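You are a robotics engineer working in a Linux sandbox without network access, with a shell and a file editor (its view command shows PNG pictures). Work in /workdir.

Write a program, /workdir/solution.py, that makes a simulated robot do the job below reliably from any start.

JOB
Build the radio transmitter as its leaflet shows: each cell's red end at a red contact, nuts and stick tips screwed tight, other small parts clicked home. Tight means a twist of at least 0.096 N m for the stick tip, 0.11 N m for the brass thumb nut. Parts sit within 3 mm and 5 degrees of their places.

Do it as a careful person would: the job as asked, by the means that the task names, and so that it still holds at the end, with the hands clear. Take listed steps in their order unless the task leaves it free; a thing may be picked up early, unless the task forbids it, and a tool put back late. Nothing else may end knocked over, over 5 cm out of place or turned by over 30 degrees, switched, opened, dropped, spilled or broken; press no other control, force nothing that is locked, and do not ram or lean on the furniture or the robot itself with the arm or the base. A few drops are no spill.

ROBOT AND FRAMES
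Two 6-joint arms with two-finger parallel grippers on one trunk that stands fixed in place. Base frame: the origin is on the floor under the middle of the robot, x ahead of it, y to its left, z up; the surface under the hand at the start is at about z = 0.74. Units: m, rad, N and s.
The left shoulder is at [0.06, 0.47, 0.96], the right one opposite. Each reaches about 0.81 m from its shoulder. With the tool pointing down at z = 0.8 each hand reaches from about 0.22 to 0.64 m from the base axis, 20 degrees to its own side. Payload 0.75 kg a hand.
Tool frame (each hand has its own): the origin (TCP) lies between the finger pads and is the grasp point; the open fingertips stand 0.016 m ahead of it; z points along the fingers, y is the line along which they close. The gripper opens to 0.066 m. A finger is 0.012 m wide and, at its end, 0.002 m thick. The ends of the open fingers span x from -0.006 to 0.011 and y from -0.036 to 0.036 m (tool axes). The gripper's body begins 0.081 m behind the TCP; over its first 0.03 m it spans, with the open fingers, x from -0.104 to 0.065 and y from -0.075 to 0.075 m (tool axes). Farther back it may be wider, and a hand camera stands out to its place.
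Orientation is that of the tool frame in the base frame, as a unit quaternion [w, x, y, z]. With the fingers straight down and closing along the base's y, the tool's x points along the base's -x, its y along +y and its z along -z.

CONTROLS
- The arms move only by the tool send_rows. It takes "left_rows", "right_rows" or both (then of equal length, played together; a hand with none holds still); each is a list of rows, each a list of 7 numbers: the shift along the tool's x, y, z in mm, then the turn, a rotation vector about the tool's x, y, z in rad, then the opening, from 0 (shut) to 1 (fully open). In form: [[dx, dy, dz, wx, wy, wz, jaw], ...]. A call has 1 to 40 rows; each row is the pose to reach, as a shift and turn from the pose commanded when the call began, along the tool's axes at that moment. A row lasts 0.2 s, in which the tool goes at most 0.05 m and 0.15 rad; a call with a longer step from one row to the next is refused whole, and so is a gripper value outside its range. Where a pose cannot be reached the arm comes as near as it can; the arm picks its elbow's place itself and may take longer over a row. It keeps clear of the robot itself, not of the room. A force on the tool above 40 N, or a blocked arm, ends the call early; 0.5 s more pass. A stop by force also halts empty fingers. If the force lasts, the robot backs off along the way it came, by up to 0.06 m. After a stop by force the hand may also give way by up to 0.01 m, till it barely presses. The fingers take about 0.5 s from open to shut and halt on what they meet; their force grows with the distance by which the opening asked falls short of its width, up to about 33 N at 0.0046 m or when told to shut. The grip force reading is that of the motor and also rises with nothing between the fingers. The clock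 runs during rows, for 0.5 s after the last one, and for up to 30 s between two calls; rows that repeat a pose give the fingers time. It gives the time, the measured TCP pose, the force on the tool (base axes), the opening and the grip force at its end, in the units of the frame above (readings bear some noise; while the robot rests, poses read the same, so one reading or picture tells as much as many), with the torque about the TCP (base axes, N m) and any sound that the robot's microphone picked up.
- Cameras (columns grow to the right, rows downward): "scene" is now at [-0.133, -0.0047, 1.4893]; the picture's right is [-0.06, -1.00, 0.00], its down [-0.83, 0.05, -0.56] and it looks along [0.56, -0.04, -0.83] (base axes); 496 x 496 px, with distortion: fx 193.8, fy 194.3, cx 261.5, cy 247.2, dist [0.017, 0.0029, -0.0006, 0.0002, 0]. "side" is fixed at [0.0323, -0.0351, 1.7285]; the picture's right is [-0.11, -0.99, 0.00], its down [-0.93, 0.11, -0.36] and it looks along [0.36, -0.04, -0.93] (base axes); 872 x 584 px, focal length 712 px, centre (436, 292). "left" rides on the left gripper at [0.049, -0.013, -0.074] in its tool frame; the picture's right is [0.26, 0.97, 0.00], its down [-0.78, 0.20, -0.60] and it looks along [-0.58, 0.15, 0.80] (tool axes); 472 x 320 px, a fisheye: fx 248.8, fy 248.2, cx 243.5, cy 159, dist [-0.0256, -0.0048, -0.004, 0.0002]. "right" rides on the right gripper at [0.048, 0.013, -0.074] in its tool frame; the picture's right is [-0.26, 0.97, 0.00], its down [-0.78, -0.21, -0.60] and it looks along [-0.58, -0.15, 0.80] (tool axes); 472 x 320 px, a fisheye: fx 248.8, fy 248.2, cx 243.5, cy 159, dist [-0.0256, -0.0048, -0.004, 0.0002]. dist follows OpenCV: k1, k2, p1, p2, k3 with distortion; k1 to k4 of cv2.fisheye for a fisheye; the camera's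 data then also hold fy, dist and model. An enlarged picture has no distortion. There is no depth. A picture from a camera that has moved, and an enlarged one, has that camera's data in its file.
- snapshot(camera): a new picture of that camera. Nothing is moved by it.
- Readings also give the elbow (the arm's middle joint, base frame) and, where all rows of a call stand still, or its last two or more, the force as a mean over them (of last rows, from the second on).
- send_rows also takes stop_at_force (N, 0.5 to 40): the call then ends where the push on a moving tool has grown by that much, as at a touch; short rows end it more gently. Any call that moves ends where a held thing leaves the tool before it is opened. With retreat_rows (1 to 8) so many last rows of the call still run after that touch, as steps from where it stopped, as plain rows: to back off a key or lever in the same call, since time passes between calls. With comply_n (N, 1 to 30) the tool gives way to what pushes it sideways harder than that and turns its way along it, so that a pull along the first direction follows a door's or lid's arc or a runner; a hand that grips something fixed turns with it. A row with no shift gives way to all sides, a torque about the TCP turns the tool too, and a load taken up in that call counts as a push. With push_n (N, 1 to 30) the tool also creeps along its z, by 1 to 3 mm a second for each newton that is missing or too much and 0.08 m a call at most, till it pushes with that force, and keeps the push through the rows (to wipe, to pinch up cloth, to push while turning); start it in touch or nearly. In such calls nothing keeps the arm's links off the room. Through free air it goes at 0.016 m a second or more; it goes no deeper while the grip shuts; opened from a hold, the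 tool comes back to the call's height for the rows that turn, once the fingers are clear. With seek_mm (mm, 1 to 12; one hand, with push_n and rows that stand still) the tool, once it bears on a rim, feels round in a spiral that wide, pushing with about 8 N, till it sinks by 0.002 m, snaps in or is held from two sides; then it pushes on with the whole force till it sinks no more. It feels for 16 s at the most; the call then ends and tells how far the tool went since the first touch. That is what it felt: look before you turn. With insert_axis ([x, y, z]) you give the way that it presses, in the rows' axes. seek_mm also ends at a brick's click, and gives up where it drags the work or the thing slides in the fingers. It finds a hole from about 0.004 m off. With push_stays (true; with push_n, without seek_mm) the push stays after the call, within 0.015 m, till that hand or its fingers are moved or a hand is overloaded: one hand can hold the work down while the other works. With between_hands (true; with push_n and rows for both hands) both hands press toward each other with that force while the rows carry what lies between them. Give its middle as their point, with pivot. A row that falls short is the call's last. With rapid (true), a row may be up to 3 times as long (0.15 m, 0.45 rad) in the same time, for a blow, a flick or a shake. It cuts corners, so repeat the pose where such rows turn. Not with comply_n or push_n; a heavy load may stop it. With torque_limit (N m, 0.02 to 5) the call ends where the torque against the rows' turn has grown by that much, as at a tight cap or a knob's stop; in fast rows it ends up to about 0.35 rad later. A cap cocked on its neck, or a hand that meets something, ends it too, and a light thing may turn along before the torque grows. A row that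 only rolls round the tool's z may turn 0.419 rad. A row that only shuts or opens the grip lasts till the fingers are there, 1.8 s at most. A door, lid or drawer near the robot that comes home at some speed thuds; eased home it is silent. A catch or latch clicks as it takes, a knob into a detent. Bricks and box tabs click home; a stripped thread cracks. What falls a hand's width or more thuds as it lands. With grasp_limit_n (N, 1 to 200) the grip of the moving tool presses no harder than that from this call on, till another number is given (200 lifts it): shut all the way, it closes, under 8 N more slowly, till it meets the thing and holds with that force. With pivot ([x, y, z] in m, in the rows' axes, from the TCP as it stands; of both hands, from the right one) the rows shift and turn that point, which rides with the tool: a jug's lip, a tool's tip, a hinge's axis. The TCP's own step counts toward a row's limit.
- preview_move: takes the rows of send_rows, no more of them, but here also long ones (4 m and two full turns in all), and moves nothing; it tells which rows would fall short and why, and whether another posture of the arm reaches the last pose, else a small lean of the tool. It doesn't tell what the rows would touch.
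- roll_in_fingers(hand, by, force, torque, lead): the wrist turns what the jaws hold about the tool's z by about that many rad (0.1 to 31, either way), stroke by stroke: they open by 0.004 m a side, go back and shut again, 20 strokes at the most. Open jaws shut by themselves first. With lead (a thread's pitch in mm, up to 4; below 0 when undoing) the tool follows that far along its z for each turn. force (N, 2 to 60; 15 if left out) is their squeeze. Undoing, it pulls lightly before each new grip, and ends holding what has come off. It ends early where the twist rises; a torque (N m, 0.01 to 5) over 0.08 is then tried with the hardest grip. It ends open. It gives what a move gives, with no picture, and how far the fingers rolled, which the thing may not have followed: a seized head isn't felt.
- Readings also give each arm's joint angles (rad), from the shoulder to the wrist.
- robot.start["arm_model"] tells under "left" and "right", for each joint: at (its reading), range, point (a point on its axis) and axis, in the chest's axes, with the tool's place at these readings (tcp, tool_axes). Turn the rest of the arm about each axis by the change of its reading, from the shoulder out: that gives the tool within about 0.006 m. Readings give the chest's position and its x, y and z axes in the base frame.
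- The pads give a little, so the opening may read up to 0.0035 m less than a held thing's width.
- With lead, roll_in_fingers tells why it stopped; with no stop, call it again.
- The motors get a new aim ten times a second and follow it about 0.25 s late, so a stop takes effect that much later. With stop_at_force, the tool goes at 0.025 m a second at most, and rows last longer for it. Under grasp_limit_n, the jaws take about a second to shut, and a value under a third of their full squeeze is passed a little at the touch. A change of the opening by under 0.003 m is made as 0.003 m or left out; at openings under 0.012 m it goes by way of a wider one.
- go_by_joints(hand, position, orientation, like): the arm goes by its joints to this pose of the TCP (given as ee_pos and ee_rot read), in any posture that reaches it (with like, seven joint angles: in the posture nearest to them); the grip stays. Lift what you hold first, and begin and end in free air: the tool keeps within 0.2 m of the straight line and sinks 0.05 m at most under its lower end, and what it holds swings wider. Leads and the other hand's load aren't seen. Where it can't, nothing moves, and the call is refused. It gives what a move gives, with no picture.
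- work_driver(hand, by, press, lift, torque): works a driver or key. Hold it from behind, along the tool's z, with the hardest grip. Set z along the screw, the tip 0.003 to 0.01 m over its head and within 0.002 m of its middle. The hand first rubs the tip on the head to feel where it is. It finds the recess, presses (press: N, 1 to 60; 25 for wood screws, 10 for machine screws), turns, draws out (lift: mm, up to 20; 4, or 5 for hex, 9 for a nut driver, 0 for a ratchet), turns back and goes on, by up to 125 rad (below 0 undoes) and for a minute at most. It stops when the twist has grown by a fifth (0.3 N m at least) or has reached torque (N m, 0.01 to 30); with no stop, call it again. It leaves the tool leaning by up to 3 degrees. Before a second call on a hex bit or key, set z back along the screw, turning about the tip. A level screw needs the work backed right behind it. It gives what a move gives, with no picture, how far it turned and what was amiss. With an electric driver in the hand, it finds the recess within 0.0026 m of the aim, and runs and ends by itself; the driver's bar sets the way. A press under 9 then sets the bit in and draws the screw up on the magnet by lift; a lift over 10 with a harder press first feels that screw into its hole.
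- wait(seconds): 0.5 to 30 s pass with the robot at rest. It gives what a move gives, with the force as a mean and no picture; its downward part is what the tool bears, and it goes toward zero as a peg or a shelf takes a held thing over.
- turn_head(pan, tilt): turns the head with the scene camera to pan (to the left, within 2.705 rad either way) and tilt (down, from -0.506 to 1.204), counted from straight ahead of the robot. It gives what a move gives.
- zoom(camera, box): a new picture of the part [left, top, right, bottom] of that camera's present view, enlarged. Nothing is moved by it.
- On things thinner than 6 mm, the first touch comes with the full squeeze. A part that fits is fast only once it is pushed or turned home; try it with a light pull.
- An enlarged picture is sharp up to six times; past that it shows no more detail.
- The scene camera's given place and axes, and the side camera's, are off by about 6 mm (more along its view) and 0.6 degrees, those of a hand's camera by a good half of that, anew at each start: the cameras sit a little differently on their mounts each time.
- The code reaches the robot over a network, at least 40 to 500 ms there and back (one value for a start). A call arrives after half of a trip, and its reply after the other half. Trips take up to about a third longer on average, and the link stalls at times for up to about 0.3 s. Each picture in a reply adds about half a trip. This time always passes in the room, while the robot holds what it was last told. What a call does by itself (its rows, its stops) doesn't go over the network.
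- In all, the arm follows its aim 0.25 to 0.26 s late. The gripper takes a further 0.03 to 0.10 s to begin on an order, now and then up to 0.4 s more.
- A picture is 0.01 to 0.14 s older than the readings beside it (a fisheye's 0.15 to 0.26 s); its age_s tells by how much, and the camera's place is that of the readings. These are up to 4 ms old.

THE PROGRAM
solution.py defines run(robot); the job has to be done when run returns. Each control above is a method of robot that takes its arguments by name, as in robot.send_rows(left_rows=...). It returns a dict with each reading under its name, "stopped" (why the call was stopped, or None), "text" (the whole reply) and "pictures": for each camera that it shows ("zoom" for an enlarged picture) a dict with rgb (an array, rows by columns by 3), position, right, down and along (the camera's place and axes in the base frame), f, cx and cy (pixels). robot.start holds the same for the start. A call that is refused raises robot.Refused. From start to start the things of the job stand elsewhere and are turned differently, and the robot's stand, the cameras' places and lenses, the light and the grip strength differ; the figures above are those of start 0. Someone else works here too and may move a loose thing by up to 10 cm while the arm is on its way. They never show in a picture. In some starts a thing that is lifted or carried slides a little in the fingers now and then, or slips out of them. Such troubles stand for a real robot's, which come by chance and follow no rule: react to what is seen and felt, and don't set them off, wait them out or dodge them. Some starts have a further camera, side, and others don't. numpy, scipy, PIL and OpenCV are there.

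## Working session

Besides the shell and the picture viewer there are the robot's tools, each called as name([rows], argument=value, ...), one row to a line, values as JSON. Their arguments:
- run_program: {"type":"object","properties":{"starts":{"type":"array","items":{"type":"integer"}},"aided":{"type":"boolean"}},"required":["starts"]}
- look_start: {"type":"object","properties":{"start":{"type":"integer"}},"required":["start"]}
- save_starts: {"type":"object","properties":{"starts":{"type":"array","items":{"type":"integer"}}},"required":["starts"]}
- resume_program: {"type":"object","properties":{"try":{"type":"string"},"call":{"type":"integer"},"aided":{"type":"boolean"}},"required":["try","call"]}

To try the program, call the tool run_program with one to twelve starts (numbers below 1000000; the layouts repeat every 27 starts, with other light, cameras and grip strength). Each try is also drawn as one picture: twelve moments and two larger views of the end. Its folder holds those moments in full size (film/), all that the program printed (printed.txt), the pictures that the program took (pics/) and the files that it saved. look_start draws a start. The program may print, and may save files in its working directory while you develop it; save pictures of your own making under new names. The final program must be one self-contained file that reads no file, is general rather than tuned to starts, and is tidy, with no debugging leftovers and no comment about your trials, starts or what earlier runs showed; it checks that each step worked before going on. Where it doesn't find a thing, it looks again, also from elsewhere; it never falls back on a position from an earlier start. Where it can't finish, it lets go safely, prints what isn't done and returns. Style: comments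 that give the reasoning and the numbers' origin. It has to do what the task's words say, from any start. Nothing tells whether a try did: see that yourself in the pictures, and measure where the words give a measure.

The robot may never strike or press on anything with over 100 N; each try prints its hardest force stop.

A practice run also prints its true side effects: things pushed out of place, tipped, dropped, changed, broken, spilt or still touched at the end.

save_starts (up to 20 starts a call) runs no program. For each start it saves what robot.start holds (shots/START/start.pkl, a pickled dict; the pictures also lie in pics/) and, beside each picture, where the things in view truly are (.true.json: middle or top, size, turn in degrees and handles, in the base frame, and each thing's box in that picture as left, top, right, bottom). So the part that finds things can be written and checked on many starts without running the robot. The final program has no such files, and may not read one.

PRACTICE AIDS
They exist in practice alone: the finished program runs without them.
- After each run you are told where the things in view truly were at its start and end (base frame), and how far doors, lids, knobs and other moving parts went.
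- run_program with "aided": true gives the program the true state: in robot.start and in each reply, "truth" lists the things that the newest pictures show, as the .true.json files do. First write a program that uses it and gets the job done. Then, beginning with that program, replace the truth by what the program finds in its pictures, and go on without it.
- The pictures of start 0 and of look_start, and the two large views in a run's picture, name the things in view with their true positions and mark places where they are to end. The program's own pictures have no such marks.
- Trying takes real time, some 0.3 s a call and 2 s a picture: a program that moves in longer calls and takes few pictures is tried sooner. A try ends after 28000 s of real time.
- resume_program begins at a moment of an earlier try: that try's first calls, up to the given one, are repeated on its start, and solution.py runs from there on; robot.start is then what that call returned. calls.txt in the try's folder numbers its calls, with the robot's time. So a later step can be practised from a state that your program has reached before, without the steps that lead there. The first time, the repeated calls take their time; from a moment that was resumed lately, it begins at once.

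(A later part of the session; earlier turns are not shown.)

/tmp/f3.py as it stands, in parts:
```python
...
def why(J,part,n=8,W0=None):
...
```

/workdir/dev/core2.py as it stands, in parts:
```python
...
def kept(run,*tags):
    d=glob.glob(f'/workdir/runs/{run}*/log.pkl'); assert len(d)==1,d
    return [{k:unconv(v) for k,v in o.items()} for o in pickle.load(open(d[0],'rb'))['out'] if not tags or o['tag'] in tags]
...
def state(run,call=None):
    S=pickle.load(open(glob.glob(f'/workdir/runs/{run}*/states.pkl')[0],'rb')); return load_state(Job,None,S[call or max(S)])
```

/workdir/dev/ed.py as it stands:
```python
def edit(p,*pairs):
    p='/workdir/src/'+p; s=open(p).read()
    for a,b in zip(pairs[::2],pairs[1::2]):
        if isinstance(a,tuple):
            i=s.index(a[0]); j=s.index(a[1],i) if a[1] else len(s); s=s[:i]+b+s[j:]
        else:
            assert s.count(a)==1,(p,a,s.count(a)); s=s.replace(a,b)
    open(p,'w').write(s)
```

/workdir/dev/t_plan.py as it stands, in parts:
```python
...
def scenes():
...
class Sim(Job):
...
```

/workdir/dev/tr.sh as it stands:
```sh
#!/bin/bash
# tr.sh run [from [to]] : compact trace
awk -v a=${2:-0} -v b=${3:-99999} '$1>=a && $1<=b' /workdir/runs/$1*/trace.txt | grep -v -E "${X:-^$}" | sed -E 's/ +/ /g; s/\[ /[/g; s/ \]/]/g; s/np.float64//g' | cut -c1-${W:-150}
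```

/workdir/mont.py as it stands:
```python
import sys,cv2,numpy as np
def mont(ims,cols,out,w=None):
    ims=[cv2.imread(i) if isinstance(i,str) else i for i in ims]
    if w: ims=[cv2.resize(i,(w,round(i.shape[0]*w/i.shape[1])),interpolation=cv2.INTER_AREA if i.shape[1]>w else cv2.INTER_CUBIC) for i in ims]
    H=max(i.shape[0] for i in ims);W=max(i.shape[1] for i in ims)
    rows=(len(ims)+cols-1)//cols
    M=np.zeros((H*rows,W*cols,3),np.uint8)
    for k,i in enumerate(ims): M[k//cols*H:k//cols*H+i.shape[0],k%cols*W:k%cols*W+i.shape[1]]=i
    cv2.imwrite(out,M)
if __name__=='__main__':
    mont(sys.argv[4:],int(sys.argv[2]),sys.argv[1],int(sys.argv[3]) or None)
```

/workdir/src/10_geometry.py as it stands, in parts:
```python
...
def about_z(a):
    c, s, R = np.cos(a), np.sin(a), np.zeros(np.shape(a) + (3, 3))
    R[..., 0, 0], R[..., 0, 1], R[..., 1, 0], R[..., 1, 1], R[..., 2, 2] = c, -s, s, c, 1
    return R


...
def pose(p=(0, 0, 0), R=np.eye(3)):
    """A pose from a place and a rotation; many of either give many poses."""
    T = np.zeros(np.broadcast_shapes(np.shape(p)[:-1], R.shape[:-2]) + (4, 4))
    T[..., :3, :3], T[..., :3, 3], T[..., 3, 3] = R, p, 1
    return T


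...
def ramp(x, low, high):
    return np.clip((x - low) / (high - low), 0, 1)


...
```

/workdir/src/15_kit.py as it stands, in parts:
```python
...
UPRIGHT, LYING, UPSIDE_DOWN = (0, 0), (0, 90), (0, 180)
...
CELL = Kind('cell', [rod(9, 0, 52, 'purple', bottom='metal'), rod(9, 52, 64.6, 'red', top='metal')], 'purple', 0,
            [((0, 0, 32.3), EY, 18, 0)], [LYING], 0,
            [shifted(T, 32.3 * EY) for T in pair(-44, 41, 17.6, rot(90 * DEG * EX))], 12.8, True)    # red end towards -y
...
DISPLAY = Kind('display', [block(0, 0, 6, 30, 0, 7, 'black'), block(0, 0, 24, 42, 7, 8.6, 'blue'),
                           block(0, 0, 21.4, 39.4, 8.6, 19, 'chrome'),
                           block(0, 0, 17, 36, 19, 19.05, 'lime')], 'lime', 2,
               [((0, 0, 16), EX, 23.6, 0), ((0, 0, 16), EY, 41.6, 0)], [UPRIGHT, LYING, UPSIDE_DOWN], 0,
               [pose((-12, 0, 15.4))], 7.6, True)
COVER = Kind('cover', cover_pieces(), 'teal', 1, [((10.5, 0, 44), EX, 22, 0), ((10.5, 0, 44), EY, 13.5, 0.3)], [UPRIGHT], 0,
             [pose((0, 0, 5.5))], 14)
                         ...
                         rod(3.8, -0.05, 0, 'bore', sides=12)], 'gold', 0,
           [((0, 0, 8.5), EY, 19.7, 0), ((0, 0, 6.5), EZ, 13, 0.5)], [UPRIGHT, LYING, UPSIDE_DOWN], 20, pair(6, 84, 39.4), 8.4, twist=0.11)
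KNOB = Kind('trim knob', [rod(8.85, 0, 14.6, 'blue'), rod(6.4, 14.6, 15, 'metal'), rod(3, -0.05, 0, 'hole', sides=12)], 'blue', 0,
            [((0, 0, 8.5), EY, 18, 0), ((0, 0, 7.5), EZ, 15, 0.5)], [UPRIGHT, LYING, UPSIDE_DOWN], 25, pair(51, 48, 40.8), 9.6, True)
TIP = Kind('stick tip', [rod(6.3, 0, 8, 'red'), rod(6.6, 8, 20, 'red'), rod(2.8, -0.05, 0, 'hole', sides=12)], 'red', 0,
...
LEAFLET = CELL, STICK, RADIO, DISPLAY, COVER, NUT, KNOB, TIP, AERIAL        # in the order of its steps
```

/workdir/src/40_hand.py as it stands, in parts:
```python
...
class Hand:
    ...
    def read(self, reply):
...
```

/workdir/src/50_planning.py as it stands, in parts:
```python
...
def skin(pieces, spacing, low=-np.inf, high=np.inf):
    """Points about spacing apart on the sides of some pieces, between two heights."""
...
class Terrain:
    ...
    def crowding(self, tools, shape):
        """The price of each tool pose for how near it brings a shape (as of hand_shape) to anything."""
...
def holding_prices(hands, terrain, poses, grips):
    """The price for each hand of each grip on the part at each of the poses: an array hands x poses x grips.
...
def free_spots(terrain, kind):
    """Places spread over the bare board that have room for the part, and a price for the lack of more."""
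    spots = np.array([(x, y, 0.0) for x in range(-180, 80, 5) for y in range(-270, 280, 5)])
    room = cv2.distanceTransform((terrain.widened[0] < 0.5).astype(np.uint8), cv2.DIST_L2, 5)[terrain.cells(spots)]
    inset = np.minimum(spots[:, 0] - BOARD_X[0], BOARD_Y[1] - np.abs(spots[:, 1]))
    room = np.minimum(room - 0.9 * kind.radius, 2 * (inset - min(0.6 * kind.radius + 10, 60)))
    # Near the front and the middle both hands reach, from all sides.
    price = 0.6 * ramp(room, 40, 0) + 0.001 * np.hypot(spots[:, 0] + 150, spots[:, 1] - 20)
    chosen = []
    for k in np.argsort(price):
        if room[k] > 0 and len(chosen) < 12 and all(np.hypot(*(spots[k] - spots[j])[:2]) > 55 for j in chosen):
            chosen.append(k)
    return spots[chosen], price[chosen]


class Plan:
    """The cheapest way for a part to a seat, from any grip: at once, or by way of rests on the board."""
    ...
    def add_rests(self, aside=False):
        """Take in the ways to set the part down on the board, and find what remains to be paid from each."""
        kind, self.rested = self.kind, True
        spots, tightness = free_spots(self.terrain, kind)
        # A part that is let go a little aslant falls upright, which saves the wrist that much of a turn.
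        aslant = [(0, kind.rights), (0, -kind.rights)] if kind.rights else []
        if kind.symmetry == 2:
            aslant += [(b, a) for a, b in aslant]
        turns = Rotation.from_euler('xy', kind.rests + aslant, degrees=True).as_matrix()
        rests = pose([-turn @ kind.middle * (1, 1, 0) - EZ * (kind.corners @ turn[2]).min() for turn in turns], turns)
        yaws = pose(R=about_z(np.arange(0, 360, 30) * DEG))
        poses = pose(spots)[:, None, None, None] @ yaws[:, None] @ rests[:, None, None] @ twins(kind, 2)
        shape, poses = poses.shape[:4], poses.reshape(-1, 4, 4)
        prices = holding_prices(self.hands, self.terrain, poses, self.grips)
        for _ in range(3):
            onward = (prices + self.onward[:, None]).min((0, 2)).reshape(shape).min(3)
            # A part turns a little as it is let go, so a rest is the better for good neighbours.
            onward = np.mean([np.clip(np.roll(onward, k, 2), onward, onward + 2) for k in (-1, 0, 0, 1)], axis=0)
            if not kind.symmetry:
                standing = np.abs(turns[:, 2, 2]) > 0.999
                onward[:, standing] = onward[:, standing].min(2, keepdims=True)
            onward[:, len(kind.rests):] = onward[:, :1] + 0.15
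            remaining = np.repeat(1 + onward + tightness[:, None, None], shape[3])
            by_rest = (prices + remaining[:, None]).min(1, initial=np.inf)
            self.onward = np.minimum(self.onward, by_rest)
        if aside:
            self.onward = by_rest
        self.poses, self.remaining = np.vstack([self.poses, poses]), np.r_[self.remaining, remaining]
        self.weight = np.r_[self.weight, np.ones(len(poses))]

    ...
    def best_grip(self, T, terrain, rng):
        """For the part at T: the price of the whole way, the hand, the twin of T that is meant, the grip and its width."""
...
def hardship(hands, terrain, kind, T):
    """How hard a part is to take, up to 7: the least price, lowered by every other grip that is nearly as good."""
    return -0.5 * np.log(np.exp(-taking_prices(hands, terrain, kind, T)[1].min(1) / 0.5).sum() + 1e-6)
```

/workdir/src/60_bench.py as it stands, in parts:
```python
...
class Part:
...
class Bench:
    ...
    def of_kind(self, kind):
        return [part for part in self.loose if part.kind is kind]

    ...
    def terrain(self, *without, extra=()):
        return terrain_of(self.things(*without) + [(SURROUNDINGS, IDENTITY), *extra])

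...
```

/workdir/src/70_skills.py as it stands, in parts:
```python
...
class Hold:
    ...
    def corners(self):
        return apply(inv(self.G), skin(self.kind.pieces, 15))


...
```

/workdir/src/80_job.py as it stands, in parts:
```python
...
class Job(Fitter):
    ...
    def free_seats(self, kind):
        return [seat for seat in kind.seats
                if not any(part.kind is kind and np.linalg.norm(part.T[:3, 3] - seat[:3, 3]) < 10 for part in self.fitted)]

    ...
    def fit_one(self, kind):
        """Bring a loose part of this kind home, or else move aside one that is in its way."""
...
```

```bash
cd /workdir && python3 - <<'E'
exec(open('dev/ed.py').read())
edit('50_planning.py',("    room = np.minimum(room - 0.9","    return spots[chosen]"),'''    inset = 2 * (inset - min(0.6 * kind.radius + 10, 60))
    # Near the front and the middle both hands reach, from all sides.
    price = 0.6 * ramp(np.minimum(room - 0.9 * kind.radius, inset), 40, 0) + 0.001 * np.hypot(spots[:, 0] + 150, spots[:, 1] - 20)
    fits, chosen = (room > min(0.9 * kind.radius, 85)) & (inset > 0), []
    for k in np.argsort(price - 0.001 * room * (kind is COVER)):
        if fits[k] and len(chosen) < 12 and all(np.hypot(*(spots[k] - spots[j])[:2]) > 55 for j in chosen):
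            chosen.append(k)
''',
"""        prices = holding_prices(self.hands, self.terrain, poses, self.grips)
""","""        prices = holding_prices(self.hands, self.terrain, poses, self.grips)
        blocked = self.terrain.crowding(poses, [(skin(kind.pieces, 8), [(4, -1.5, np.inf)])])
""",
"remaining = np.repeat(1 + onward + tightness[:, None, None], shape[3])","remaining = np.repeat(1 + onward + tightness[:, None, None], shape[3]) + blocked")
E
cat > /tmp/f4.py <<'E'
__name__='x'; exec(open('/workdir/dev/t_plan.py').read())
D=scenes()
for case in (IDENTITY,pose((-21.65,12.5,0),about_z(7*DEG))):
    J=Sim(26,[p for p in D[26] if p[0]=='cover'],case); print(free_spots(J.terrain(J.loose[0]),COVER))
    J.fitted=[Part(k,s) for k in LEAFLET[:4] for s in k.seats]; J.fit_one(COVER); print(J.txt)
E
python3 /tmp/f4.py
```

```text
(array([[   0.,  210.,    0.],
       [  55.,  205.,    0.],
       [  35., -185.,    0.],
       [  60., -235.,    0.]]), array([0.76, 0.82, 0.88, 0.93]))
 L5.0 L3.1/45°
(array([[ -25.,  195.,    0.],
       [  10., -165.,    0.],
       [  25.,  220.,    0.],
       [  65., -170.,    0.],
       [  75.,  195.,    0.],
       [  60., -225.,    0.]]), array([0.82, 0.84, 0.87, 0.89, 0.89, 0.92]))
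 L3.4 L1.5/35°
```

```bash
cd /workdir && sed -i 's/np.argsort(price - 0.001 \* room \* (kind is COVER))/np.argsort(price)/' src/50_planning.py && python3 /tmp/f4.py | grep L
```

```text
 L5.0 L3.1/45°
 L3.5 L1.3/35°
```

run_program(starts=[129,138,139,137,134,120])

```text
start 129: the program ran to its end; ended at 2895 s after 1635 calls; force stops 0; side effects: none; picture: runs/039_start129/film.png
truly, at the start (base frame, m): stick unit middle [0.568, -0.271, 0.776], turned 116.0 degrees; stick unit middle [0.671, -0.328, 0.776], turned -69.0 degrees; transmitter cover middle [0.56, 0.135, 0.773], turned 0.0 degrees; lithium cell middle [0.331, 0.1, 0.756], turned -179.0 degrees; stick tip middle [0.348, -0.16, 0.755], turned -64.0 degrees; trim knob middle [0.521, -0.347, 0.756], turned -43.0 degrees; brass thumb nut middle [0.308, -0.299, 0.746], turned -134.0 degrees; lithium cell middle [0.392, 0.062, 0.757], turned 178.0 degrees; stick tip middle [0.37, -0.265, 0.758], turned -90.0 degrees; trim knob middle [0.325, -0.212, 0.748], turned 41.0 degrees; brass thumb nut middle [0.453, -0.287, 0.754], turned 47.0 degrees; display module middle [0.363, -0.099, 0.757], turned 75.0 degrees; radio module middle [0.632, -0.098, 0.76], turned 85.0 degrees; transmitter aerial middle [0.485, -0.325, 0.794], turned -90.0 degrees; folded club t-shirt middle [0.48, -0.518, 0.771], turned -89.0 degrees; grey project board middle [0.505, -0.07, 0.75], turned -90.0 degrees
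truly, at the end (base frame, m): stick unit middle [0.507, -0.015, 0.782], turned 93.0 degrees; stick unit middle [0.514, -0.118, 0.782], turned -87.0 degrees; transmitter cover middle [0.505, -0.067, 0.779], turned -86.0 degrees; lithium cell middle [0.458, -0.028, 0.767], turned -86.0 degrees; stick tip middle [0.35, -0.159, 0.754], turned 5.0 degrees; trim knob middle [0.521, -0.347, 0.756], turned -43.0 degrees; brass thumb nut middle [0.325, -0.225, 0.746], turned -124.0 degrees; lithium cell middle [0.463, -0.11, 0.766], turned -86.0 degrees; stick tip middle [0.37, -0.265, 0.758], turned -90.0 degrees; trim knob middle [0.324, -0.206, 0.748], turned 42.0 degrees; brass thumb nut middle [0.516, -0.15, 0.794], turned 159.0 degrees; display module middle [0.493, -0.067, 0.773], turned -87.0 degrees; radio module middle [0.547, -0.064, 0.776], turned 93.0 degrees; transmitter aerial middle [0.485, -0.325, 0.794], turned -90.0 degrees; dusting brush middle [0.39, 0.415, 0.783], turned -90.0 degrees; flux jar middle [0.395, 0.315, 0.765], turned -90.0 degrees
[('thumb nut', 1), ('trim knob', 2), ('stick tip', 2), ('aerial', 1)] there is no way to take the thumb nut
calls 1635 real 1625 s

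start 138: the program ran to its end; ended at 4655 s after 3019 calls; force stops 0; side effects: none; picture: runs/039_start138/film.png
truly, at the start (base frame, m): stick unit middle [0.68, -0.185, 0.776], turned -85.0 degrees; stick unit middle [0.68, -0.267, 0.776], turned -94.0 degrees; transmitter cover middle [0.61, 0.185, 0.773], turned 0.0 degrees; lithium cell middle [0.412, 0.129, 0.757], turned 81.0 degrees; stick tip middle [0.398, -0.124, 0.755], turned -110.0 degrees; trim knob middle [0.399, -0.174, 0.756], turned -180.0 degrees; brass thumb nut middle [0.433, -0.293, 0.754], turned -91.0 degrees; lithium cell middle [0.428, 0.254, 0.757], turned 124.0 degrees; stick tip middle [0.453, -0.195, 0.755], turned 155.0 degrees; trim knob middle [0.631, -0.247, 0.756], turned -15.0 degrees; brass thumb nut middle [0.48, -0.304, 0.754], turned 93.0 degrees; display module middle [0.463, 0.124, 0.757], turned -112.0 degrees; radio module middle [0.543, -0.342, 0.761], turned 175.0 degrees; transmitter aerial middle [0.535, -0.275, 0.794], turned -90.0 degrees; folded club t-shirt middle [0.53, -0.468, 0.771], turned -89.0 degrees; grey project board middle [0.555, -0.02, 0.75], turned -90.0 degrees
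truly, at the end (base frame, m): stick unit middle [0.525, -0.039, 0.782], turned 1.0 degrees; stick unit middle [0.521, 0.065, 0.782], turned -179.0 degrees; transmitter cover middle [0.517, 0.013, 0.779], turned -88.0 degrees; lithium cell middle [0.472, 0.052, 0.767], turned -88.0 degrees; stick tip middle [0.521, 0.065, 0.814], turned -164.0 degrees; trim knob middle [0.57, -0.033, 0.797], turned 12.0 degrees; brass thumb nut middle [0.526, -0.071, 0.794], turned -96.0 degrees; lithium cell middle [0.475, -0.03, 0.766], turned -87.0 degrees; stick tip middle [0.525, -0.039, 0.814], turned 166.0 degrees; trim knob middle [0.566, 0.062, 0.797], turned 151.0 degrees; brass thumb nut middle [0.52, 0.097, 0.794], turned 177.0 degrees; display module middle [0.505, 0.012, 0.773], turned 92.0 degrees; radio module middle [0.559, 0.014, 0.776], turned 92.0 degrees; transmitter aerial middle [0.559, 0.014, 0.835], turned 21.0 degrees; dusting brush middle [0.44, 0.465, 0.783], turned -90.0 degrees; flux jar middle [0.445, 0.365, 0.765], turned -90.0 degrees
built the stick unit has moved
calls 3019 real 2586 s

start 139: the program ran to its end; ended at 4257 s after 2478 calls; force stops 0; side effects: none; picture: runs/039_start139/film.png
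truly, at the start (base frame, m): stick unit middle [0.592, -0.149, 0.776], turned 18.0 degrees; stick unit middle [0.58, -0.267, 0.776], turned -94.0 degrees; transmitter cover middle [0.479, 0.205, 0.773], turned 1.0 degrees; lithium cell middle [0.34, 0.097, 0.757], turned -36.0 degrees; stick tip middle [0.294, -0.181, 0.755], turned 35.0 degrees; trim knob middle [0.425, -0.143, 0.756], turned 23.0 degrees; brass thumb nut middle [0.311, -0.288, 0.754], turned -160.0 degrees; lithium cell middle [0.36, 0.195, 0.757], turned 90.0 degrees; stick tip middle [0.362, -0.247, 0.755], turned 149.0 degrees; trim knob middle [0.263, -0.14, 0.749], turned -90.0 degrees; brass thumb nut middle [0.481, -0.286, 0.754], turned -169.0 degrees; display module middle [0.516, -0.227, 0.757], turned 53.0 degrees; radio module middle [0.587, 0.026, 0.76], turned -72.0 degrees; transmitter aerial middle [0.435, -0.275, 0.794], turned -90.0 degrees; folded club t-shirt middle [0.43, -0.468, 0.771], turned -89.0 degrees; folded club t-shirt middle [0.438, -0.463, 0.75], turned -91.0 degrees
truly, at the end (base frame, m): stick unit middle [0.494, 0.007, 0.782], turned -102.0 degrees; stick unit middle [0.475, -0.096, 0.782], turned -102.0 degrees; transmitter cover middle [0.478, -0.044, 0.779], turned -101.0 degrees; lithium cell middle [0.443, 0.005, 0.766], turned -102.0 degrees; stick tip middle [0.494, 0.007, 0.814], turned -141.0 degrees; trim knob middle [0.52, -0.1, 0.797], turned -55.0 degrees; brass thumb nut middle [0.469, -0.127, 0.794], turned -20.0 degrees; lithium cell middle [0.428, -0.076, 0.766], turned -100.0 degrees; stick tip middle [0.475, -0.096, 0.814], turned -168.0 degrees; trim knob middle [0.538, -0.006, 0.797], turned 54.0 degrees; brass thumb nut middle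 [0.5, 0.038, 0.794], turned -105.0 degrees; display module middle [0.467, -0.041, 0.774], turned -101.0 degrees; radio module middle [0.52, -0.051, 0.776], turned 79.0 degrees; transmitter aerial middle [0.52, -0.051, 0.835], turned -18.0 degrees; dusting brush middle [0.34, 0.465, 0.783], turned -90.0 degrees; alcohol bottle middle [0.445, 0.47, 0.788], turned -90.0 degrees
built the right arm was stopped: stopped in row 4 (right hand): the held thing left the tool; the commanded pose is now the measured one
calls 2478 real 2353 s

start 137: the program ran to its end; ended at 3598 s after 2384 calls; force stops 0; side effects: none; picture: runs/039_start137/film.png
truly, at the start (base frame, m): stick unit middle [0.489, -0.251, 0.776], turned -31.0 degrees; stick unit middle [0.636, -0.289, 0.774], turned 9.0 degrees; transmitter cover middle [0.51, 0.185, 0.773], turned 0.0 degrees; lithium cell middle [0.307, 0.139, 0.757], turned -27.0 degrees; stick tip middle [0.322, -0.14, 0.754], turned 161.0 degrees; trim knob middle [0.36, -0.231, 0.756], turned 113.0 degrees; brass thumb nut middle [0.276, -0.233, 0.748], turned 134.0 degrees; lithium cell middle [0.392, 0.249, 0.757], turned 117.0 degrees; stick tip middle [0.32, -0.215, 0.758], turned -90.0 degrees; trim knob middle [0.363, 0.11, 0.756], turned -80.0 degrees; brass thumb nut middle [0.385, -0.274, 0.754], turned 8.0 degrees; display module middle [0.275, -0.09, 0.749], turned 72.0 degrees; radio module middle [0.523, -0.181, 0.76], turned -85.0 degrees; transmitter aerial middle [0.435, -0.275, 0.794], turned -90.0 degrees; grey project board middle [0.455, -0.02, 0.75], turned -90.0 degrees; folded club t-shirt middle [0.43, -0.468, 0.771], turned -89.0 degrees
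truly, at the end (base frame, m): stick unit middle [0.469, -0.084, 0.782], turned -96.0 degrees; stick unit middle [0.478, 0.02, 0.782], turned -96.0 degrees; transmitter cover middle [0.468, -0.031, 0.779], turned -95.0 degrees; lithium cell middle [0.427, 0.013, 0.766], turned -95.0 degrees; stick tip middle [0.478, 0.02, 0.814], turned 73.0 degrees; trim knob middle [0.515, -0.083, 0.797], turned -135.0 degrees; brass thumb nut middle [0.48, 0.052, 0.794], turned -168.0 degrees; lithium cell middle [0.421, -0.069, 0.766], turned -94.0 degrees; stick tip middle [0.469, -0.084, 0.814], turned -11.0 degrees; trim knob middle [0.522, 0.012, 0.797], turned -129.0 degrees; brass thumb nut middle [0.467, -0.116, 0.794], turned 45.0 degrees; display module middle [0.456, -0.03, 0.774], turned -95.0 degrees; radio module middle [0.51, -0.035, 0.776], turned -95.0 degrees; transmitter aerial middle [0.51, -0.035, 0.835], turned -9.0 degrees; dusting brush middle [0.34, 0.465, 0.783], turned -90.0 degrees; alcohol bottle middle [0.445, 0.47, 0.788], turned -90.0 degrees
built None
calls 2384 real 2111 s

start 134: the program ran to its end; ended at 3697 s after 2267 calls; force stops 0; side effects: none; picture: runs/039_start134/film.png
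truly, at the start (base frame, m): stick unit middle [0.506, -0.258, 0.776], turned 81.0 degrees; stick unit middle [0.636, -0.345, 0.775], turned -73.0 degrees; transmitter cover middle [0.498, 0.136, 0.773], turned 89.0 degrees; lithium cell middle [0.296, 0.02, 0.757], turned -88.0 degrees; stick tip middle [0.278, -0.24, 0.751], turned 154.0 degrees; trim knob middle [0.302, -0.147, 0.756], turned -102.0 degrees; brass thumb nut middle [0.294, -0.295, 0.754], turned 8.0 degrees; lithium cell middle [0.36, 0.145, 0.757], turned 90.0 degrees; stick tip middle [0.32, -0.265, 0.758], turned -90.0 degrees; trim knob middle [0.266, -0.1, 0.748], turned 91.0 degrees; brass thumb nut middle [0.403, -0.322, 0.754], turned -114.0 degrees; display module middle [0.311, -0.202, 0.757], turned 9.0 degrees; radio module middle [0.483, -0.325, 0.76], turned -31.0 degrees; transmitter aerial middle [0.435, -0.325, 0.794], turned -90.0 degrees; grey project board middle [0.455, -0.07, 0.75], turned -90.0 degrees; transmitter case middle [0.485, -0.07, 0.773], turned -90.0 degrees
truly, at the end (base frame, m): stick unit middle [0.472, -0.114, 0.782], turned -86.0 degrees; stick unit middle [0.463, -0.011, 0.782], turned 5.0 degrees; transmitter cover middle [0.461, -0.063, 0.779], turned -85.0 degrees; lithium cell middle [0.421, -0.108, 0.766], turned -84.0 degrees; stick tip middle [0.463, -0.011, 0.814], turned 163.0 degrees; trim knob middle [0.516, -0.106, 0.797], turned -161.0 degrees; brass thumb nut middle [0.46, 0.021, 0.794], turned -106.0 degrees; lithium cell middle [0.414, -0.026, 0.766], turned -85.0 degrees; stick tip middle [0.472, -0.114, 0.814], turned 45.0 degrees; trim knob middle [0.508, -0.011, 0.797], turned -10.0 degrees; brass thumb nut middle [0.475,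 -0.146, 0.794], turned 104.0 degrees; display module middle [0.449, -0.064, 0.774], turned -85.0 degrees; radio module middle [0.503, -0.059, 0.776], turned -85.0 degrees; transmitter aerial middle [0.503, -0.059, 0.835], turned -40.0 degrees; dusting brush middle [0.34, 0.415, 0.783], turned -90.0 degrees; alcohol bottle middle [0.445, 0.42, 0.788], turned -90.0 degrees
built None
calls 2267 real 2074 s

start 120: the program ran to its end; ended at 3709 s after 2280 calls; force stops 0; side effects: none; picture: runs/039_start120/film.png
truly, at the start (base frame, m): stick unit middle [0.409, -0.164, 0.776], turned -80.0 degrees; stick unit middle [0.515, -0.278, 0.776], turned -81.0 degrees; transmitter cover middle [0.51, 0.185, 0.773], turned 0.0 degrees; lithium cell middle [0.287, 0.139, 0.757], turned 126.0 degrees; stick tip middle [0.275, -0.086, 0.75], turned 157.0 degrees; trim knob middle [0.302, 0.08, 0.756], turned -10.0 degrees; brass thumb nut middle [0.288, -0.252, 0.754], turned 56.0 degrees; lithium cell middle [0.36, 0.195, 0.757], turned 90.0 degrees; stick tip middle [0.32, -0.215, 0.758], turned -90.0 degrees; trim knob middle [0.521, -0.22, 0.756], turned 93.0 degrees; brass thumb nut middle [0.351, -0.302, 0.754], turned -145.0 degrees; display module middle [0.6, 0.075, 0.757], turned 25.0 degrees; radio module middle [0.318, -0.009, 0.76], turned -1.0 degrees; transmitter aerial middle [0.435, -0.275, 0.794], turned -90.0 degrees; folded club t-shirt middle [0.43, -0.468, 0.771], turned -89.0 degrees; grey project board middle [0.455, -0.02, 0.75], turned -90.0 degrees
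truly, at the end (base frame, m): stick unit middle [0.476, -0.091, 0.782], turned -93.0 degrees; stick unit middle [0.481, 0.013, 0.782], turned -94.0 degrees; transmitter cover middle [0.473, -0.039, 0.779], turned -92.0 degrees; lithium cell middle [0.427, -0.078, 0.766], turned -92.0 degrees; stick tip middle [0.481, 0.013, 0.814], turned -58.0 degrees; trim knob middle [0.526, 0.007, 0.797], turned -57.0 degrees; brass thumb nut middle [0.475, -0.123, 0.794], turned -117.0 degrees; lithium cell middle [0.43, 0.004, 0.766], turned -93.0 degrees; stick tip middle [0.476, -0.091, 0.814], turned -17.0 degrees; trim knob middle [0.521, -0.089, 0.797], turned 42.0 degrees; brass thumb nut middle [0.482, 0.045, 0.794], turned -164.0 degrees; display module middle [0.461, -0.039, 0.774], turned 88.0 degrees; radio module middle [0.515, -0.041, 0.776], turned 87.0 degrees; transmitter aerial middle [0.515, -0.041, 0.835], turned -19.0 degrees; dusting brush middle [0.34, 0.465, 0.783], turned -90.0 degrees; alcohol bottle middle [0.445, 0.47, 0.788], turned -90.0 degrees
built the radio module has moved
calls 2280 real 2194 s
```

```bash
cd /workdir && python3 dev/sum.py 039 | cut -c1-230 | awk '/^#/ || /!!/ || /rim/ || /slid/ || /m[34]/ || /str/ || /</ || /\(x/' | sed 's/the right arm was stopped: stopped in row//; s/the commanded pose is now the measured one//'
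```

```text
# 039_start120
317 unit: R3.1 rest slid@345 rest L1.4 <stopped in row 3 left hand@377> !!377 the left arm was stopped: stopped in row 3 left hand : the held thing left the tool; @play;
445 modul: R3.1 !!461 the radio module has moved@approach;
540 displ: L2.3 slid@565 rest R0.2 rim2 17N [0.1 -0.2 1°]
726 nut: R0.2 [0.6 4.8 0°] str44/0° tw96:0.21 [0.2 -0.3 0°]
1029 nut: R1.9 rest L0.8 [0.4 4.9 0°] str18/22° tw106:0.18 [0.1 0.2 0°]
1563 knob: L0.8 slid@1590 rim2 14N [0.1 0.2 0°]
1641 tip: R0.5 [0.6 2.2 1°] str26/13° tw65:0.17 [0.5 0.3 1°]
1886 tip: R5.2 rest L3.4 [0.2 2.1 1°] str17/28° tw71:0.14 [0.5 0.1 2°]
# 039_start129
270 unit: R3.7 rest L2.0 slid@338 [0.2 0.4 1°]
378 unit: R5.9 rest slid@408 rest
426 unit: R2.0 !!446 the stick unit has moved@approach;
596 displ: R0.7 rim3 17N [0.4 -0.5 1°]
745 nut: R0.4 [0.2 4.7 0°] str32/8° tw96:0.21 [0.2 -0.0 0°]
1087 nut: m3 !!1106 there is no way to take the thumb nut@carry;
   (x2)
1173 nut: m3 m4 !!1199 there is no way to take the thumb nut@carry;
1207 nut: !!1224 there is no way to take the thumb nut@carry;
1232 nut: m3 m4 !!1255 there is no way to take the thumb nut@carry;
   (x2)
1331 nut: m3 !!1351 there is no way to take the thumb nut@carry;
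   (x1)
1388 nut: m3 m4 !!1414 there is no way to take the thumb nut@carry;
   (x1)
1454 nut: m3 !!1473 there is no way to take the thumb nut@carry;
   (x1)
1513 nut: !!1536 there is no way to take the thumb nut@carry;
   (x2)
1596 nut: m3 !!1607 there is no way to take the thumb nut@carry;
   (x1)
# 039_start134
400 modul: R3.7 slid@426 rest L2.5 rest R0.8 17N [0.3 0.4 0°]
731 nut: R0.0 [0.9 4.9 0°] str44/0° tw93:0.23 [0.5 -0.1 0°]
1032 nut: R1.3 [0.5 4.8 0°] str16/28° tw100:0.27 [0.4 0.1 1°]
1616 knob: R3.8 rest m3 R2.2 14N [0.5 0.2 0°]
1728 tip: R0.1 [0.2 1.8 0°] str44/0° tw64:0.17 [0.4 -0.0 2°]
1930 tip: R2.2 [0.2 2.0 1°] str18/28° tw75:0.16 [0.0 -0.2 0°]
# 039_start137
452 modul: R3.3 rest rest m3 R1.4 20N [0.2 0.5 0°]
560 displ: R1.0 rim1 17N [0.3 0.0 2°]
695 nut: R0.1 [0.2 4.8 0°] str35/8° tw97:0.21 [0.3 -0.3 1°]
1027 nut: R2.3 rest L0.8 [0.2 4.8 0°] str18/22° tw126:0.16 [0.6 0.0 0°]
1713 tip: R0.4 [0.2 2.2 0°] str26/13° tw66:0.15 [0.4 0.1 1°]
1957 tip: R4.9 rest L3.2 [0.2 2.2 1°] str18/28° tw74:0.20 [0.4 0.3 1°]
# 039_start138
411 unit: R4.0 !!426 the stick unit has moved@approach;
538 modul: m3 m4 R6.3 rest R3.9 14N [0.2 0.4 0°]
666 displ: L4.4 rim1 14N [0.2 -0.3 0°]
812 nut: R1.3 [0.6 4.8 0°] str14/28° tw138:0.19 [0.4 -0.2 1°]
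1438 nut: R2.6 rest L1.3 [0.6 5.0 0°] str12/28° tw102:0.20 [0.6 0.1 0°]
2285 tip: R3.4 [0.3 2.3 1°] str16/35° tw59:0.17 [0.2 -0.1 1°]
2599 tip: R5.9 rest R4.0 [0.3 1.9 1°] str18/28° tw76:0.15 [0.2 -0.2 1°]
# 039_start139
114 cell: L1.3 slid@138 rim1 14N [0.4 0.7 1°]
364 unit: R2.4 rest <stopped in row 4 right hand@388> !!388  4 right hand : the held thing left the tool; @play;
496 modul: L6.6 rest slid@526 rest slid@531 rest L2.9 rest R1.3 17N [0.2 0.2 0°]
644 displ: R1.1 rim6 14N [0.2 -0.1 1°]
798 nut: R0.2 [0.3 4.6 0°] str32/8° tw95:0.19 [0.5 -0.1 1°]
1140 nut: R2.1 rest L0.8 [0.5 4.7 0°] str17/22° tw90:0.15 [0.5 -0.1 0°]
1814 tip: R3.2 rest R0.4 [0.3 2.1 1°] str44/0° tw61:0.16 [0.2 0.2 1°]
2048 tip: R3.5 rest L0.7 [0.3 2.2 1°] str15/28° tw100:0.16 [0.3 -0.1 1°]
```

```bash
cd /workdir && X='overview|state' W=140 dev/tr.sh 039_start129 1087 1290 | head -36; grep -B1 "has moved" runs/039*/trace.txt | grep last | sed -E 's/ +/ /g' | cut -c6-120; cat > /tmp/f4.py <<'E'
__name__='x'; exec(open('/tmp/f3.py').read())
K=kept('039_start129','measure'); k=[k for k in K if k['call']<=1106][-1]
J=state('039_start129',1087); p=J.of_kind(NUT)[0]; p.T=k['found']; print(p.T[:3,2],hardship(J.hands,J.terrain(p),NUT,p.T)); why(J,p,5)
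plan=Plan(J.hands,J.terrain(p),NUT,J.case@J.free_seats(NUT)[0]); print(plan.best_grip(p.T,J.terrain(p),J.rng)[0]); g=plan.grips
print(sorted(set((round(np.degrees(np.arccos(-G[2,2]))),round(float(o),1)) for G,o,pr in zip(g.G,plan.onward.min(0),g.price) if pr==0)))
E
python3 /tmp/f4.py
```

```text
1087 options [(2.2, [-229, -228, -2], 84, 0)]
1094 measure thumb nut 2 1.50 0.19 [-226.4 -229.77 -1.54] [-0.01 -0. -1.]
1097 measure thumb nut 3 1.55 0.13 [-226.56 -229.64 -1.31] [-0.01 0. -1.]
1097 grip inf left [-223.2 -230.3 -14.33] [0.01 -0. 1.] 19.70
1097 shove 5.13 [20.13 33.4 0.] [-213.62 -208.24 5.19] [-0.06 -0.06 -1.]
1103 settled 3 [0.37 0.44 -0.31] 0.10
1106 !! TROUBLE Trouble there is no way to take the thumb nut @ carry:123 < fit_one:190 < attempt:16
1114 options [(inf, [-214, -208, -1], 84, 0)]
1122 measure thumb nut 2 1.35 0.03 [-211.76 -206.55 -0.89] [0. -0.01 -1.]
1125 measure thumb nut 3 1.38 0.16 [-211.77 -206.69 -0.83] [-0. -0. -1.]
1125 grip inf left [-209.76 -203.84 -13.83] [0. 0. 1.] 19.70
1125 shove 5.30 [-10.34 37.6 0.] [-218.4 -182.58 5.67] [-0.17 0. -0.98]
1133 settled 4 [0.31 -0.09 0.91] 1.00
1136 !! TROUBLE Trouble there is no way to take the thumb nut @ carry:123 < fit_one:190 < attempt:16
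1144 options [(2.6, [-219, -177, -2], 84, 0)]
1151 measure thumb nut 2 1.48 0.20 [-216.8 -177.58 -1.33] [-0.01 -0. -1.]
1154 measure thumb nut 3 1.30 0.17 [-216.59 -177.73 -1.33] [-0.01 -0.01 -1.]
1154 grip inf left [-213.79 -175.86 -14.36] [0.01 0.01 1.] 19.70
1154 shove 5.66 [-8.26 -29.88 0.] [-223.2 -201.79 5.17] [-0.04 -0.08 -1.]
1161 settled 4 [0.26 -0.6 -0.59] 0.50
1164 !! TROUBLE Trouble there is no way to take the thumb nut @ carry:123 < fit_one:190 < attempt:16
1173 options [(1.9, [-230, -202, -1], 84, 0)]
1182 measure thumb nut 2 1.44 0.09 [-227.92 -203.83 -1.4] [-0. -0.01 -1.]
1187 measure thumb nut 3 1.51 0.07 [-227.94 -203.8 -0.97] [-0. -0.01 -1.]
1190 measure thumb nut 4 1.63 0.11 [-228.09 -203.71 -0.92] [-0. -0. -1.]
1190 grip inf left [-227.72 -200.29 -13.94] [0. 0. 1.] 19.70
1190 shove 5.00 [21.12 32.79 0.] [-214.55 -182.67 5.58] [-0.06 -0.06 -1.]
1196 settled 3 [-0.31 0.05 0.07] 2.10
1199 !! TROUBLE Trouble there is no way to take the thumb nut @ carry:123 < fit_one:190 < attempt:16
1207 options [(inf, [-215, -183, -1], 84, 0)]
1214 measure thumb nut 2 1.57 0.30 [-210.59 -182.23 -1.08] [0. -0. -1.]
1214 grip inf left [-210.9 -178.8 -14.1] [-0. 0. 1.] 19.70
1214 shove 5.30 [-1.85 -30.94 0.] [-212.09 -207.16 5.42] [-0.12 0.12 -0.98]
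1221 settled 4 [-0.01 0.17 -0.01] 1.10
1224 !! TROUBLE Trouble there is no way to take the thumb nut @ carry:123 < fit_one:190 < attempt:16
1232 options [(inf, [-212, -207, -1], 84, 0)]
039_start120/trace.txt- 461 last look radio module 0.05 345 -1.06 [-0.01 0.23 0.04] [-0.01 0.01 -0.08]
039_start129/trace.txt- 446 last look stick unit 0.03 559 -0.70 [-0.12 1.23 0.02] [-0.76 -0.08 0.09]
039_start138/trace.txt- 426 last look stick unit 0.08 482 -0.60 [2.61 0.44 0.25] [ 0.18 3.04 -0.35]
[-0.01  0.   -1.  ] 0.22629118
  0.0 right 19.7 300 0 -0.0 [63. 29.  1.] [ 0.   0.5 -2.4]
  0.0 right 19.7 305 0 0.0 [67. 29.  1.] [0.  0.5 0.8]
  0.0 right 19.7 301 0 0.0 [68. 29.  1.] [ 0.   0.5 -2.2]
  0.0 right 19.7 305 0 -0.0 [76. 29.  1.] [0.  0.5 0.9]
  0.0 right 19.7 301 0 0.0 [67. 22.  1.] [ 0.   0.5 -2. ]
inf
[(0, 2.3), (8, 2.3), (15, 2.5), (23, 1.0), (23, 1.3), (30, 0.9), (30, 1.6), (38, 1.9), (45, 2.4), (52, 2.7), (60, 2.8), (68, 3.1), (68, 3.5), (75, 3.5), (82, 3.5), (90, 3.5), (98, 3.5), (105, 3.6), (112, 3.7), (120, 3.8), (128, 4.1), (128, 4.2), (135, 4.8), (135, 5.0), (142, 5.3), (142, inf), (150, inf), (158, inf), (165, inf), (172, inf), (180, inf)]
```

```bash
cd /workdir && python3 - <<'E'
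exec(open('dev/ed.py').read())
edit('15_kit.py',"[((0, 0, 8.5), EY, 19.7, 0), (","[((0, 0, 8.5), EY, 19.7, 0), ((0, 0, 5.5), EY, 19.7, 0.4), (",
"[((0, 0, 8.5), EY, 18, 0), (","[((0, 0, 8.5), EY, 18, 0), ((0, 0, 6), EY, 18, 0.4), (",
"[((0, 0, 16), EX, 23.6, 0), ((0, 0, 16), EY, 41.6, 0)], [UPRIGHT, LYING, UPSIDE_DOWN], 0,\n               [pose(",
"[((0, 0, z), axis, width, price) for z, price in ((16, 0), (11.5, 0.4)) for axis, width in ((EX, 23.6), (EY, 41.6))],\n               [UPRIGHT, LYING, UPSIDE_DOWN], 0, [pose(")
E
cat > /tmp/f4.py <<'E'
__name__='x'; exec(open('/workdir/dev/t_plan.py').read())
rng=np.random.default_rng(1)
for kind in LEAFLET:
    if kind is COVER: continue
    J=Sim(0,[]); J.fitted=[Part(k,s) for k in LEAFLET[:LEAFLET.index(kind)] for s in k.seats]; t=J.terrain()
    plan=Plan(J.hands,t,kind,kind.seats[-1]); plan.add_rests(); txt=kind.name
    for rest in set(kind.rests+[UPRIGHT]+([(0,38),(90,0)] if kind is DISPLAY else [UPSIDE_DOWN] if kind is CELL else [])):
        R=Rotation.from_euler('xy',rest,degrees=True).as_matrix(); txt+=' | %s'%(rest,)
        for x,y,z in ((-110,130,0),(-222,-200,-7),(-225,20,-7),(20,-200,0),(110,0,0),(110,200,0)):
            P=[]
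            for yaw in rng.uniform(0,6.3,3):
                Q=about_z(yaw)@R; T=pose(np.array([x,y,z])-Q@kind.middle*(1,1,0)-EZ*(kind.corners@Q[2]).min(),Q)
                P.append(plan.best_grip(T,t,J.rng)[0])
            txt+=' '+''.join('x' if p==np.inf else str(min(int(p),9)) for p in P)
    print(txt,flush=True)
E
python3 /tmp/f4.py
```

```text
cell | (0, 0) 333 333 333 333 333 333 | (0, 180) 333 333 333 333 333 333 | (0, 90) 111 011 000 000 4x4 222
stick unit | (0, 90) 323 113 323 112 63x 3x3 | (0, 0) 111 111 111 111 222 222
radio module | (0, 90) 323 244 344 232 8x7 335 | (90, 0) 333 324 432 323 679 454 | (0, 0) 112 111 111 111 242 221
display | (0, 90) 233 434 234 333 7xx 333 | (0, 180) 666 896 878 676 xxx 668 | (0, 0) 101 000 100 000 xxx 111 | (0, 38) 111 122 121 111 xxx 212 | (90, 0) 393 929 292 2x3 xxx 3xx
thumb nut | (0, 90) 221 211 121 222 xxx 322 | (0, 180) 555 665 656 666 xxx 565 | (0, 0) 111 000 000 000 xxx 111
trim knob | (0, 90) 222 222 323 222 xxx 232 | (0, 180) 666 666 666 666 xxx 666 | (0, 0) 111 000 000 000 xxx 222
stick tip | (0, 90) 233 444 334 334 xxx 434 | (0, 180) 766 787 777 777 xxx 777 | (0, 0) 000 000 000 000 xxx 111
aerial | (0, 0) 000 000 000 000 444 111 | (0, 90) 334 523 566 333 xxx 535
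```

```bash
cd /workdir && ls && cat solution.py && wc -l src/*.py && cat dev/core2.py | head -80
```

```text
__pycache__
dev
mont.py
old
pics
runs
shots
show_truth.py
solution.py
src
start0
summ.py
exec(open('/workdir/dev/core2.py').read())
@dev(Job)
def run(job):
    job.build()
    any(job.attempt(job.park) for _ in range(3))
    print([(k.name,job.missing(k)) for k in LEAFLET if job.missing(k)] or 'built', job.trouble)
    16 src/00_head.py
   181 src/10_geometry.py
   128 src/15_kit.py
   285 src/20_vision.py
   261 src/25_finding.py
    68 src/30_kinematics.py
   325 src/40_hand.py
   278 src/50_planning.py
   295 src/60_bench.py
   375 src/70_skills.py
   211 src/80_job.py
  2423 total
import sys,glob,pickle,time,os; sys.path.insert(0,'/workdir/dev'); sys.path.insert(0,'/workdir')
import numpy as np
np.set_printoptions(precision=2,suppress=True,linewidth=200)
class Trace:
    def __init__(s): s.out=[]; s.quiet=(); s.file=sys.stdout; s.calls=lambda:0
    def __call__(s,*a):
        if a[0] in s.quiet: return
        print('%4d'%s.calls(),*[('%.2f'%x if isinstance(x,(float,np.floating)) else x) for x in a],file=s.file,flush=True)
    def heard(s,r):
        for l in r['text'].split('\n'):
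            if 'heard' in l or 'stopped' in l.lower() and 'stops so' not in l: s('   >>',l[:200])
    def fault(s,e):
        import traceback
        s('!! TROUBLE',type(e).__name__,e,'@',' < '.join('%s:%d'%(f.name,f.lineno) for f in traceback.extract_tb(e.__traceback__)[::-1][:4]))
    def keep(s,tag,**k):
        def conv(x):
            if isinstance(x,View): return dict(view=vdump(x))
            if isinstance(x,Shot): return dict(view=vdump(x.view))
            if isinstance(x,Kind): return dict(kind=x.name)
            if isinstance(x,Mesh):
                for n,m in named().items():
                    if m is x: return dict(mesh=n)
                return dict(pieces=[p.__dict__ for p in x.pieces])
            if isinstance(x,(list,tuple)): return [conv(y) for y in x]
            return x
        s.out.append(dict(tag=tag,call=s.calls(),**{a:conv(b) for a,b in k.items()}))
trace=Trace(); trace.quiet=('travel','stock','calib','from above')
for _f in sorted(glob.glob('/workdir/src/*.py')): exec(compile(open(_f).read(),_f,'exec'))
_s=open('/workdir/dev/core.py').read(); exec(_s[_s.index('def load(run)'):])
from mont import mont
KINDS={k.name:k for k in LEAFLET}
TRUTH={'lithium cell':CELL,'stick unit':STICK,'radio module':RADIO,'display module':DISPLAY,'transmitter cover':COVER,'brass thumb nut':NUT,'trim knob':KNOB,'stick tip':TIP,'transmitter aerial':AERIAL}
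def named(): return dict(board=BOARD,case=CASE,**{k.name:k.mesh for k in LEAFLET})
def unconv(x):
    if isinstance(x,dict) and len(x)==1:
        (k,v),=x.items()
        if k=='view': return vload(v)
        if k=='kind': return KINDS[v]
        if k=='mesh': return named()[v]
        if k=='pieces': return Mesh([Piece(p['low'],p['high'],*p['colours'],p['is_round']) for p in v])
    if isinstance(x,list): return [unconv(y) for y in x]
    return x
def kept(run,*tags):
    d=glob.glob(f'/workdir/runs/{run}*/log.pkl'); assert len(d)==1,d
    return [{k:unconv(v) for k,v in o.items()} for o in pickle.load(open(d[0],'rb'))['out'] if not tags or o['tag'] in tags]
def origin_of(start): return np.array([485,-20,748.])+[*{3:(100,0),21:(50,-50),24:(50,-50),26:(0,-50)}.get(start%27,(0,0)),0]
def this_start(): return int(os.getcwd().split('start')[-1].split('_')[0])
def dump_state(B):
    d={k:v for k,v in B.__dict__.items() if k not in('robot','hands','fitted','loose','overhead','hold','refuted','trouble')}
    d['hold']=B.hold and (B.hold.hand.side,B.hold.kind.name,B.hold.G,B.hold.width,B.hold.origin)
    d['hands']=[{**{a:b for a,b in h.__dict__.items() if a not in('robot','reply')},'model':dict(h.model.__dict__)} for h in B.hands]
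    for n in('fitted','loose','refuted'): d[n]=[{**p.__dict__,'kind':p.kind.name} for p in getattr(B,n)]
    return pickle.dumps(d)
def load_state(cls,robot,blob):
    d=pickle.loads(blob); B=cls.__new__(cls); B.__dict__.update(d); B.robot=robot; B.hands=[]
    for e in d['hands']:
        h=Hand.__new__(Hand); h.__dict__.update(e); h.robot=robot; h.model=Calibration.__new__(Calibration); h.model.__dict__.update(e['model']); B.hands.append(h)
    B.shaken=False; B.trouble=None
    for n in('fitted','loose','refuted'): setattr(B,n,[Part(**{**p,'kind':KINDS[p['kind']]}) for p in d.get(n,[])])
    if d['hold']: B.hold=Hold(B.hands[d['hold'][0]=='right'],KINDS[d['hold'][1]],*d['hold'][2:])
    return B
def dev(cls,resume=None):
    """resume=(run,call)"""
    def deco(f):
        def run(robot):
            R=Spy(robot); c0=resume[1] if resume else 0; trace.calls=lambda:c0+len(R.log); states={}
            B=load_state(cls,R,pickle.load(open(glob.glob(f'/workdir/runs/{resume[0]}*/states.pkl')[0],'rb'))[c0]) if resume else cls(R)
            trace.file=open('trace.txt','w')
            def mark(txt=''): states[trace.calls()]=dump_state(B); trace('== state',txt,'%.0fs'%(time.time()-t0))
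            trace.mark=mark; t0=time.time()
            import cProfile,pstats; pr=cProfile.Profile(); pr.enable()
            try: f(B)
            finally:
                pr.disable(); pstats.Stats(pr,stream=open('prof.txt','w')).sort_stats('cumtime').print_stats(45)
                pickle.dump(states,open('states.pkl','wb')); pickle.dump(dict(out=trace.out,log=R.log),open('log.pkl','wb')); print('calls',trace.calls(),'real %.0f s'%(time.time()-t0))
        return run
    return deco
def state(run,call=None):
    S=pickle.load(open(glob.glob(f'/workdir/runs/{run}*/states.pkl')[0],'rb')); return load_state(Job,None,S[call or max(S)])
```

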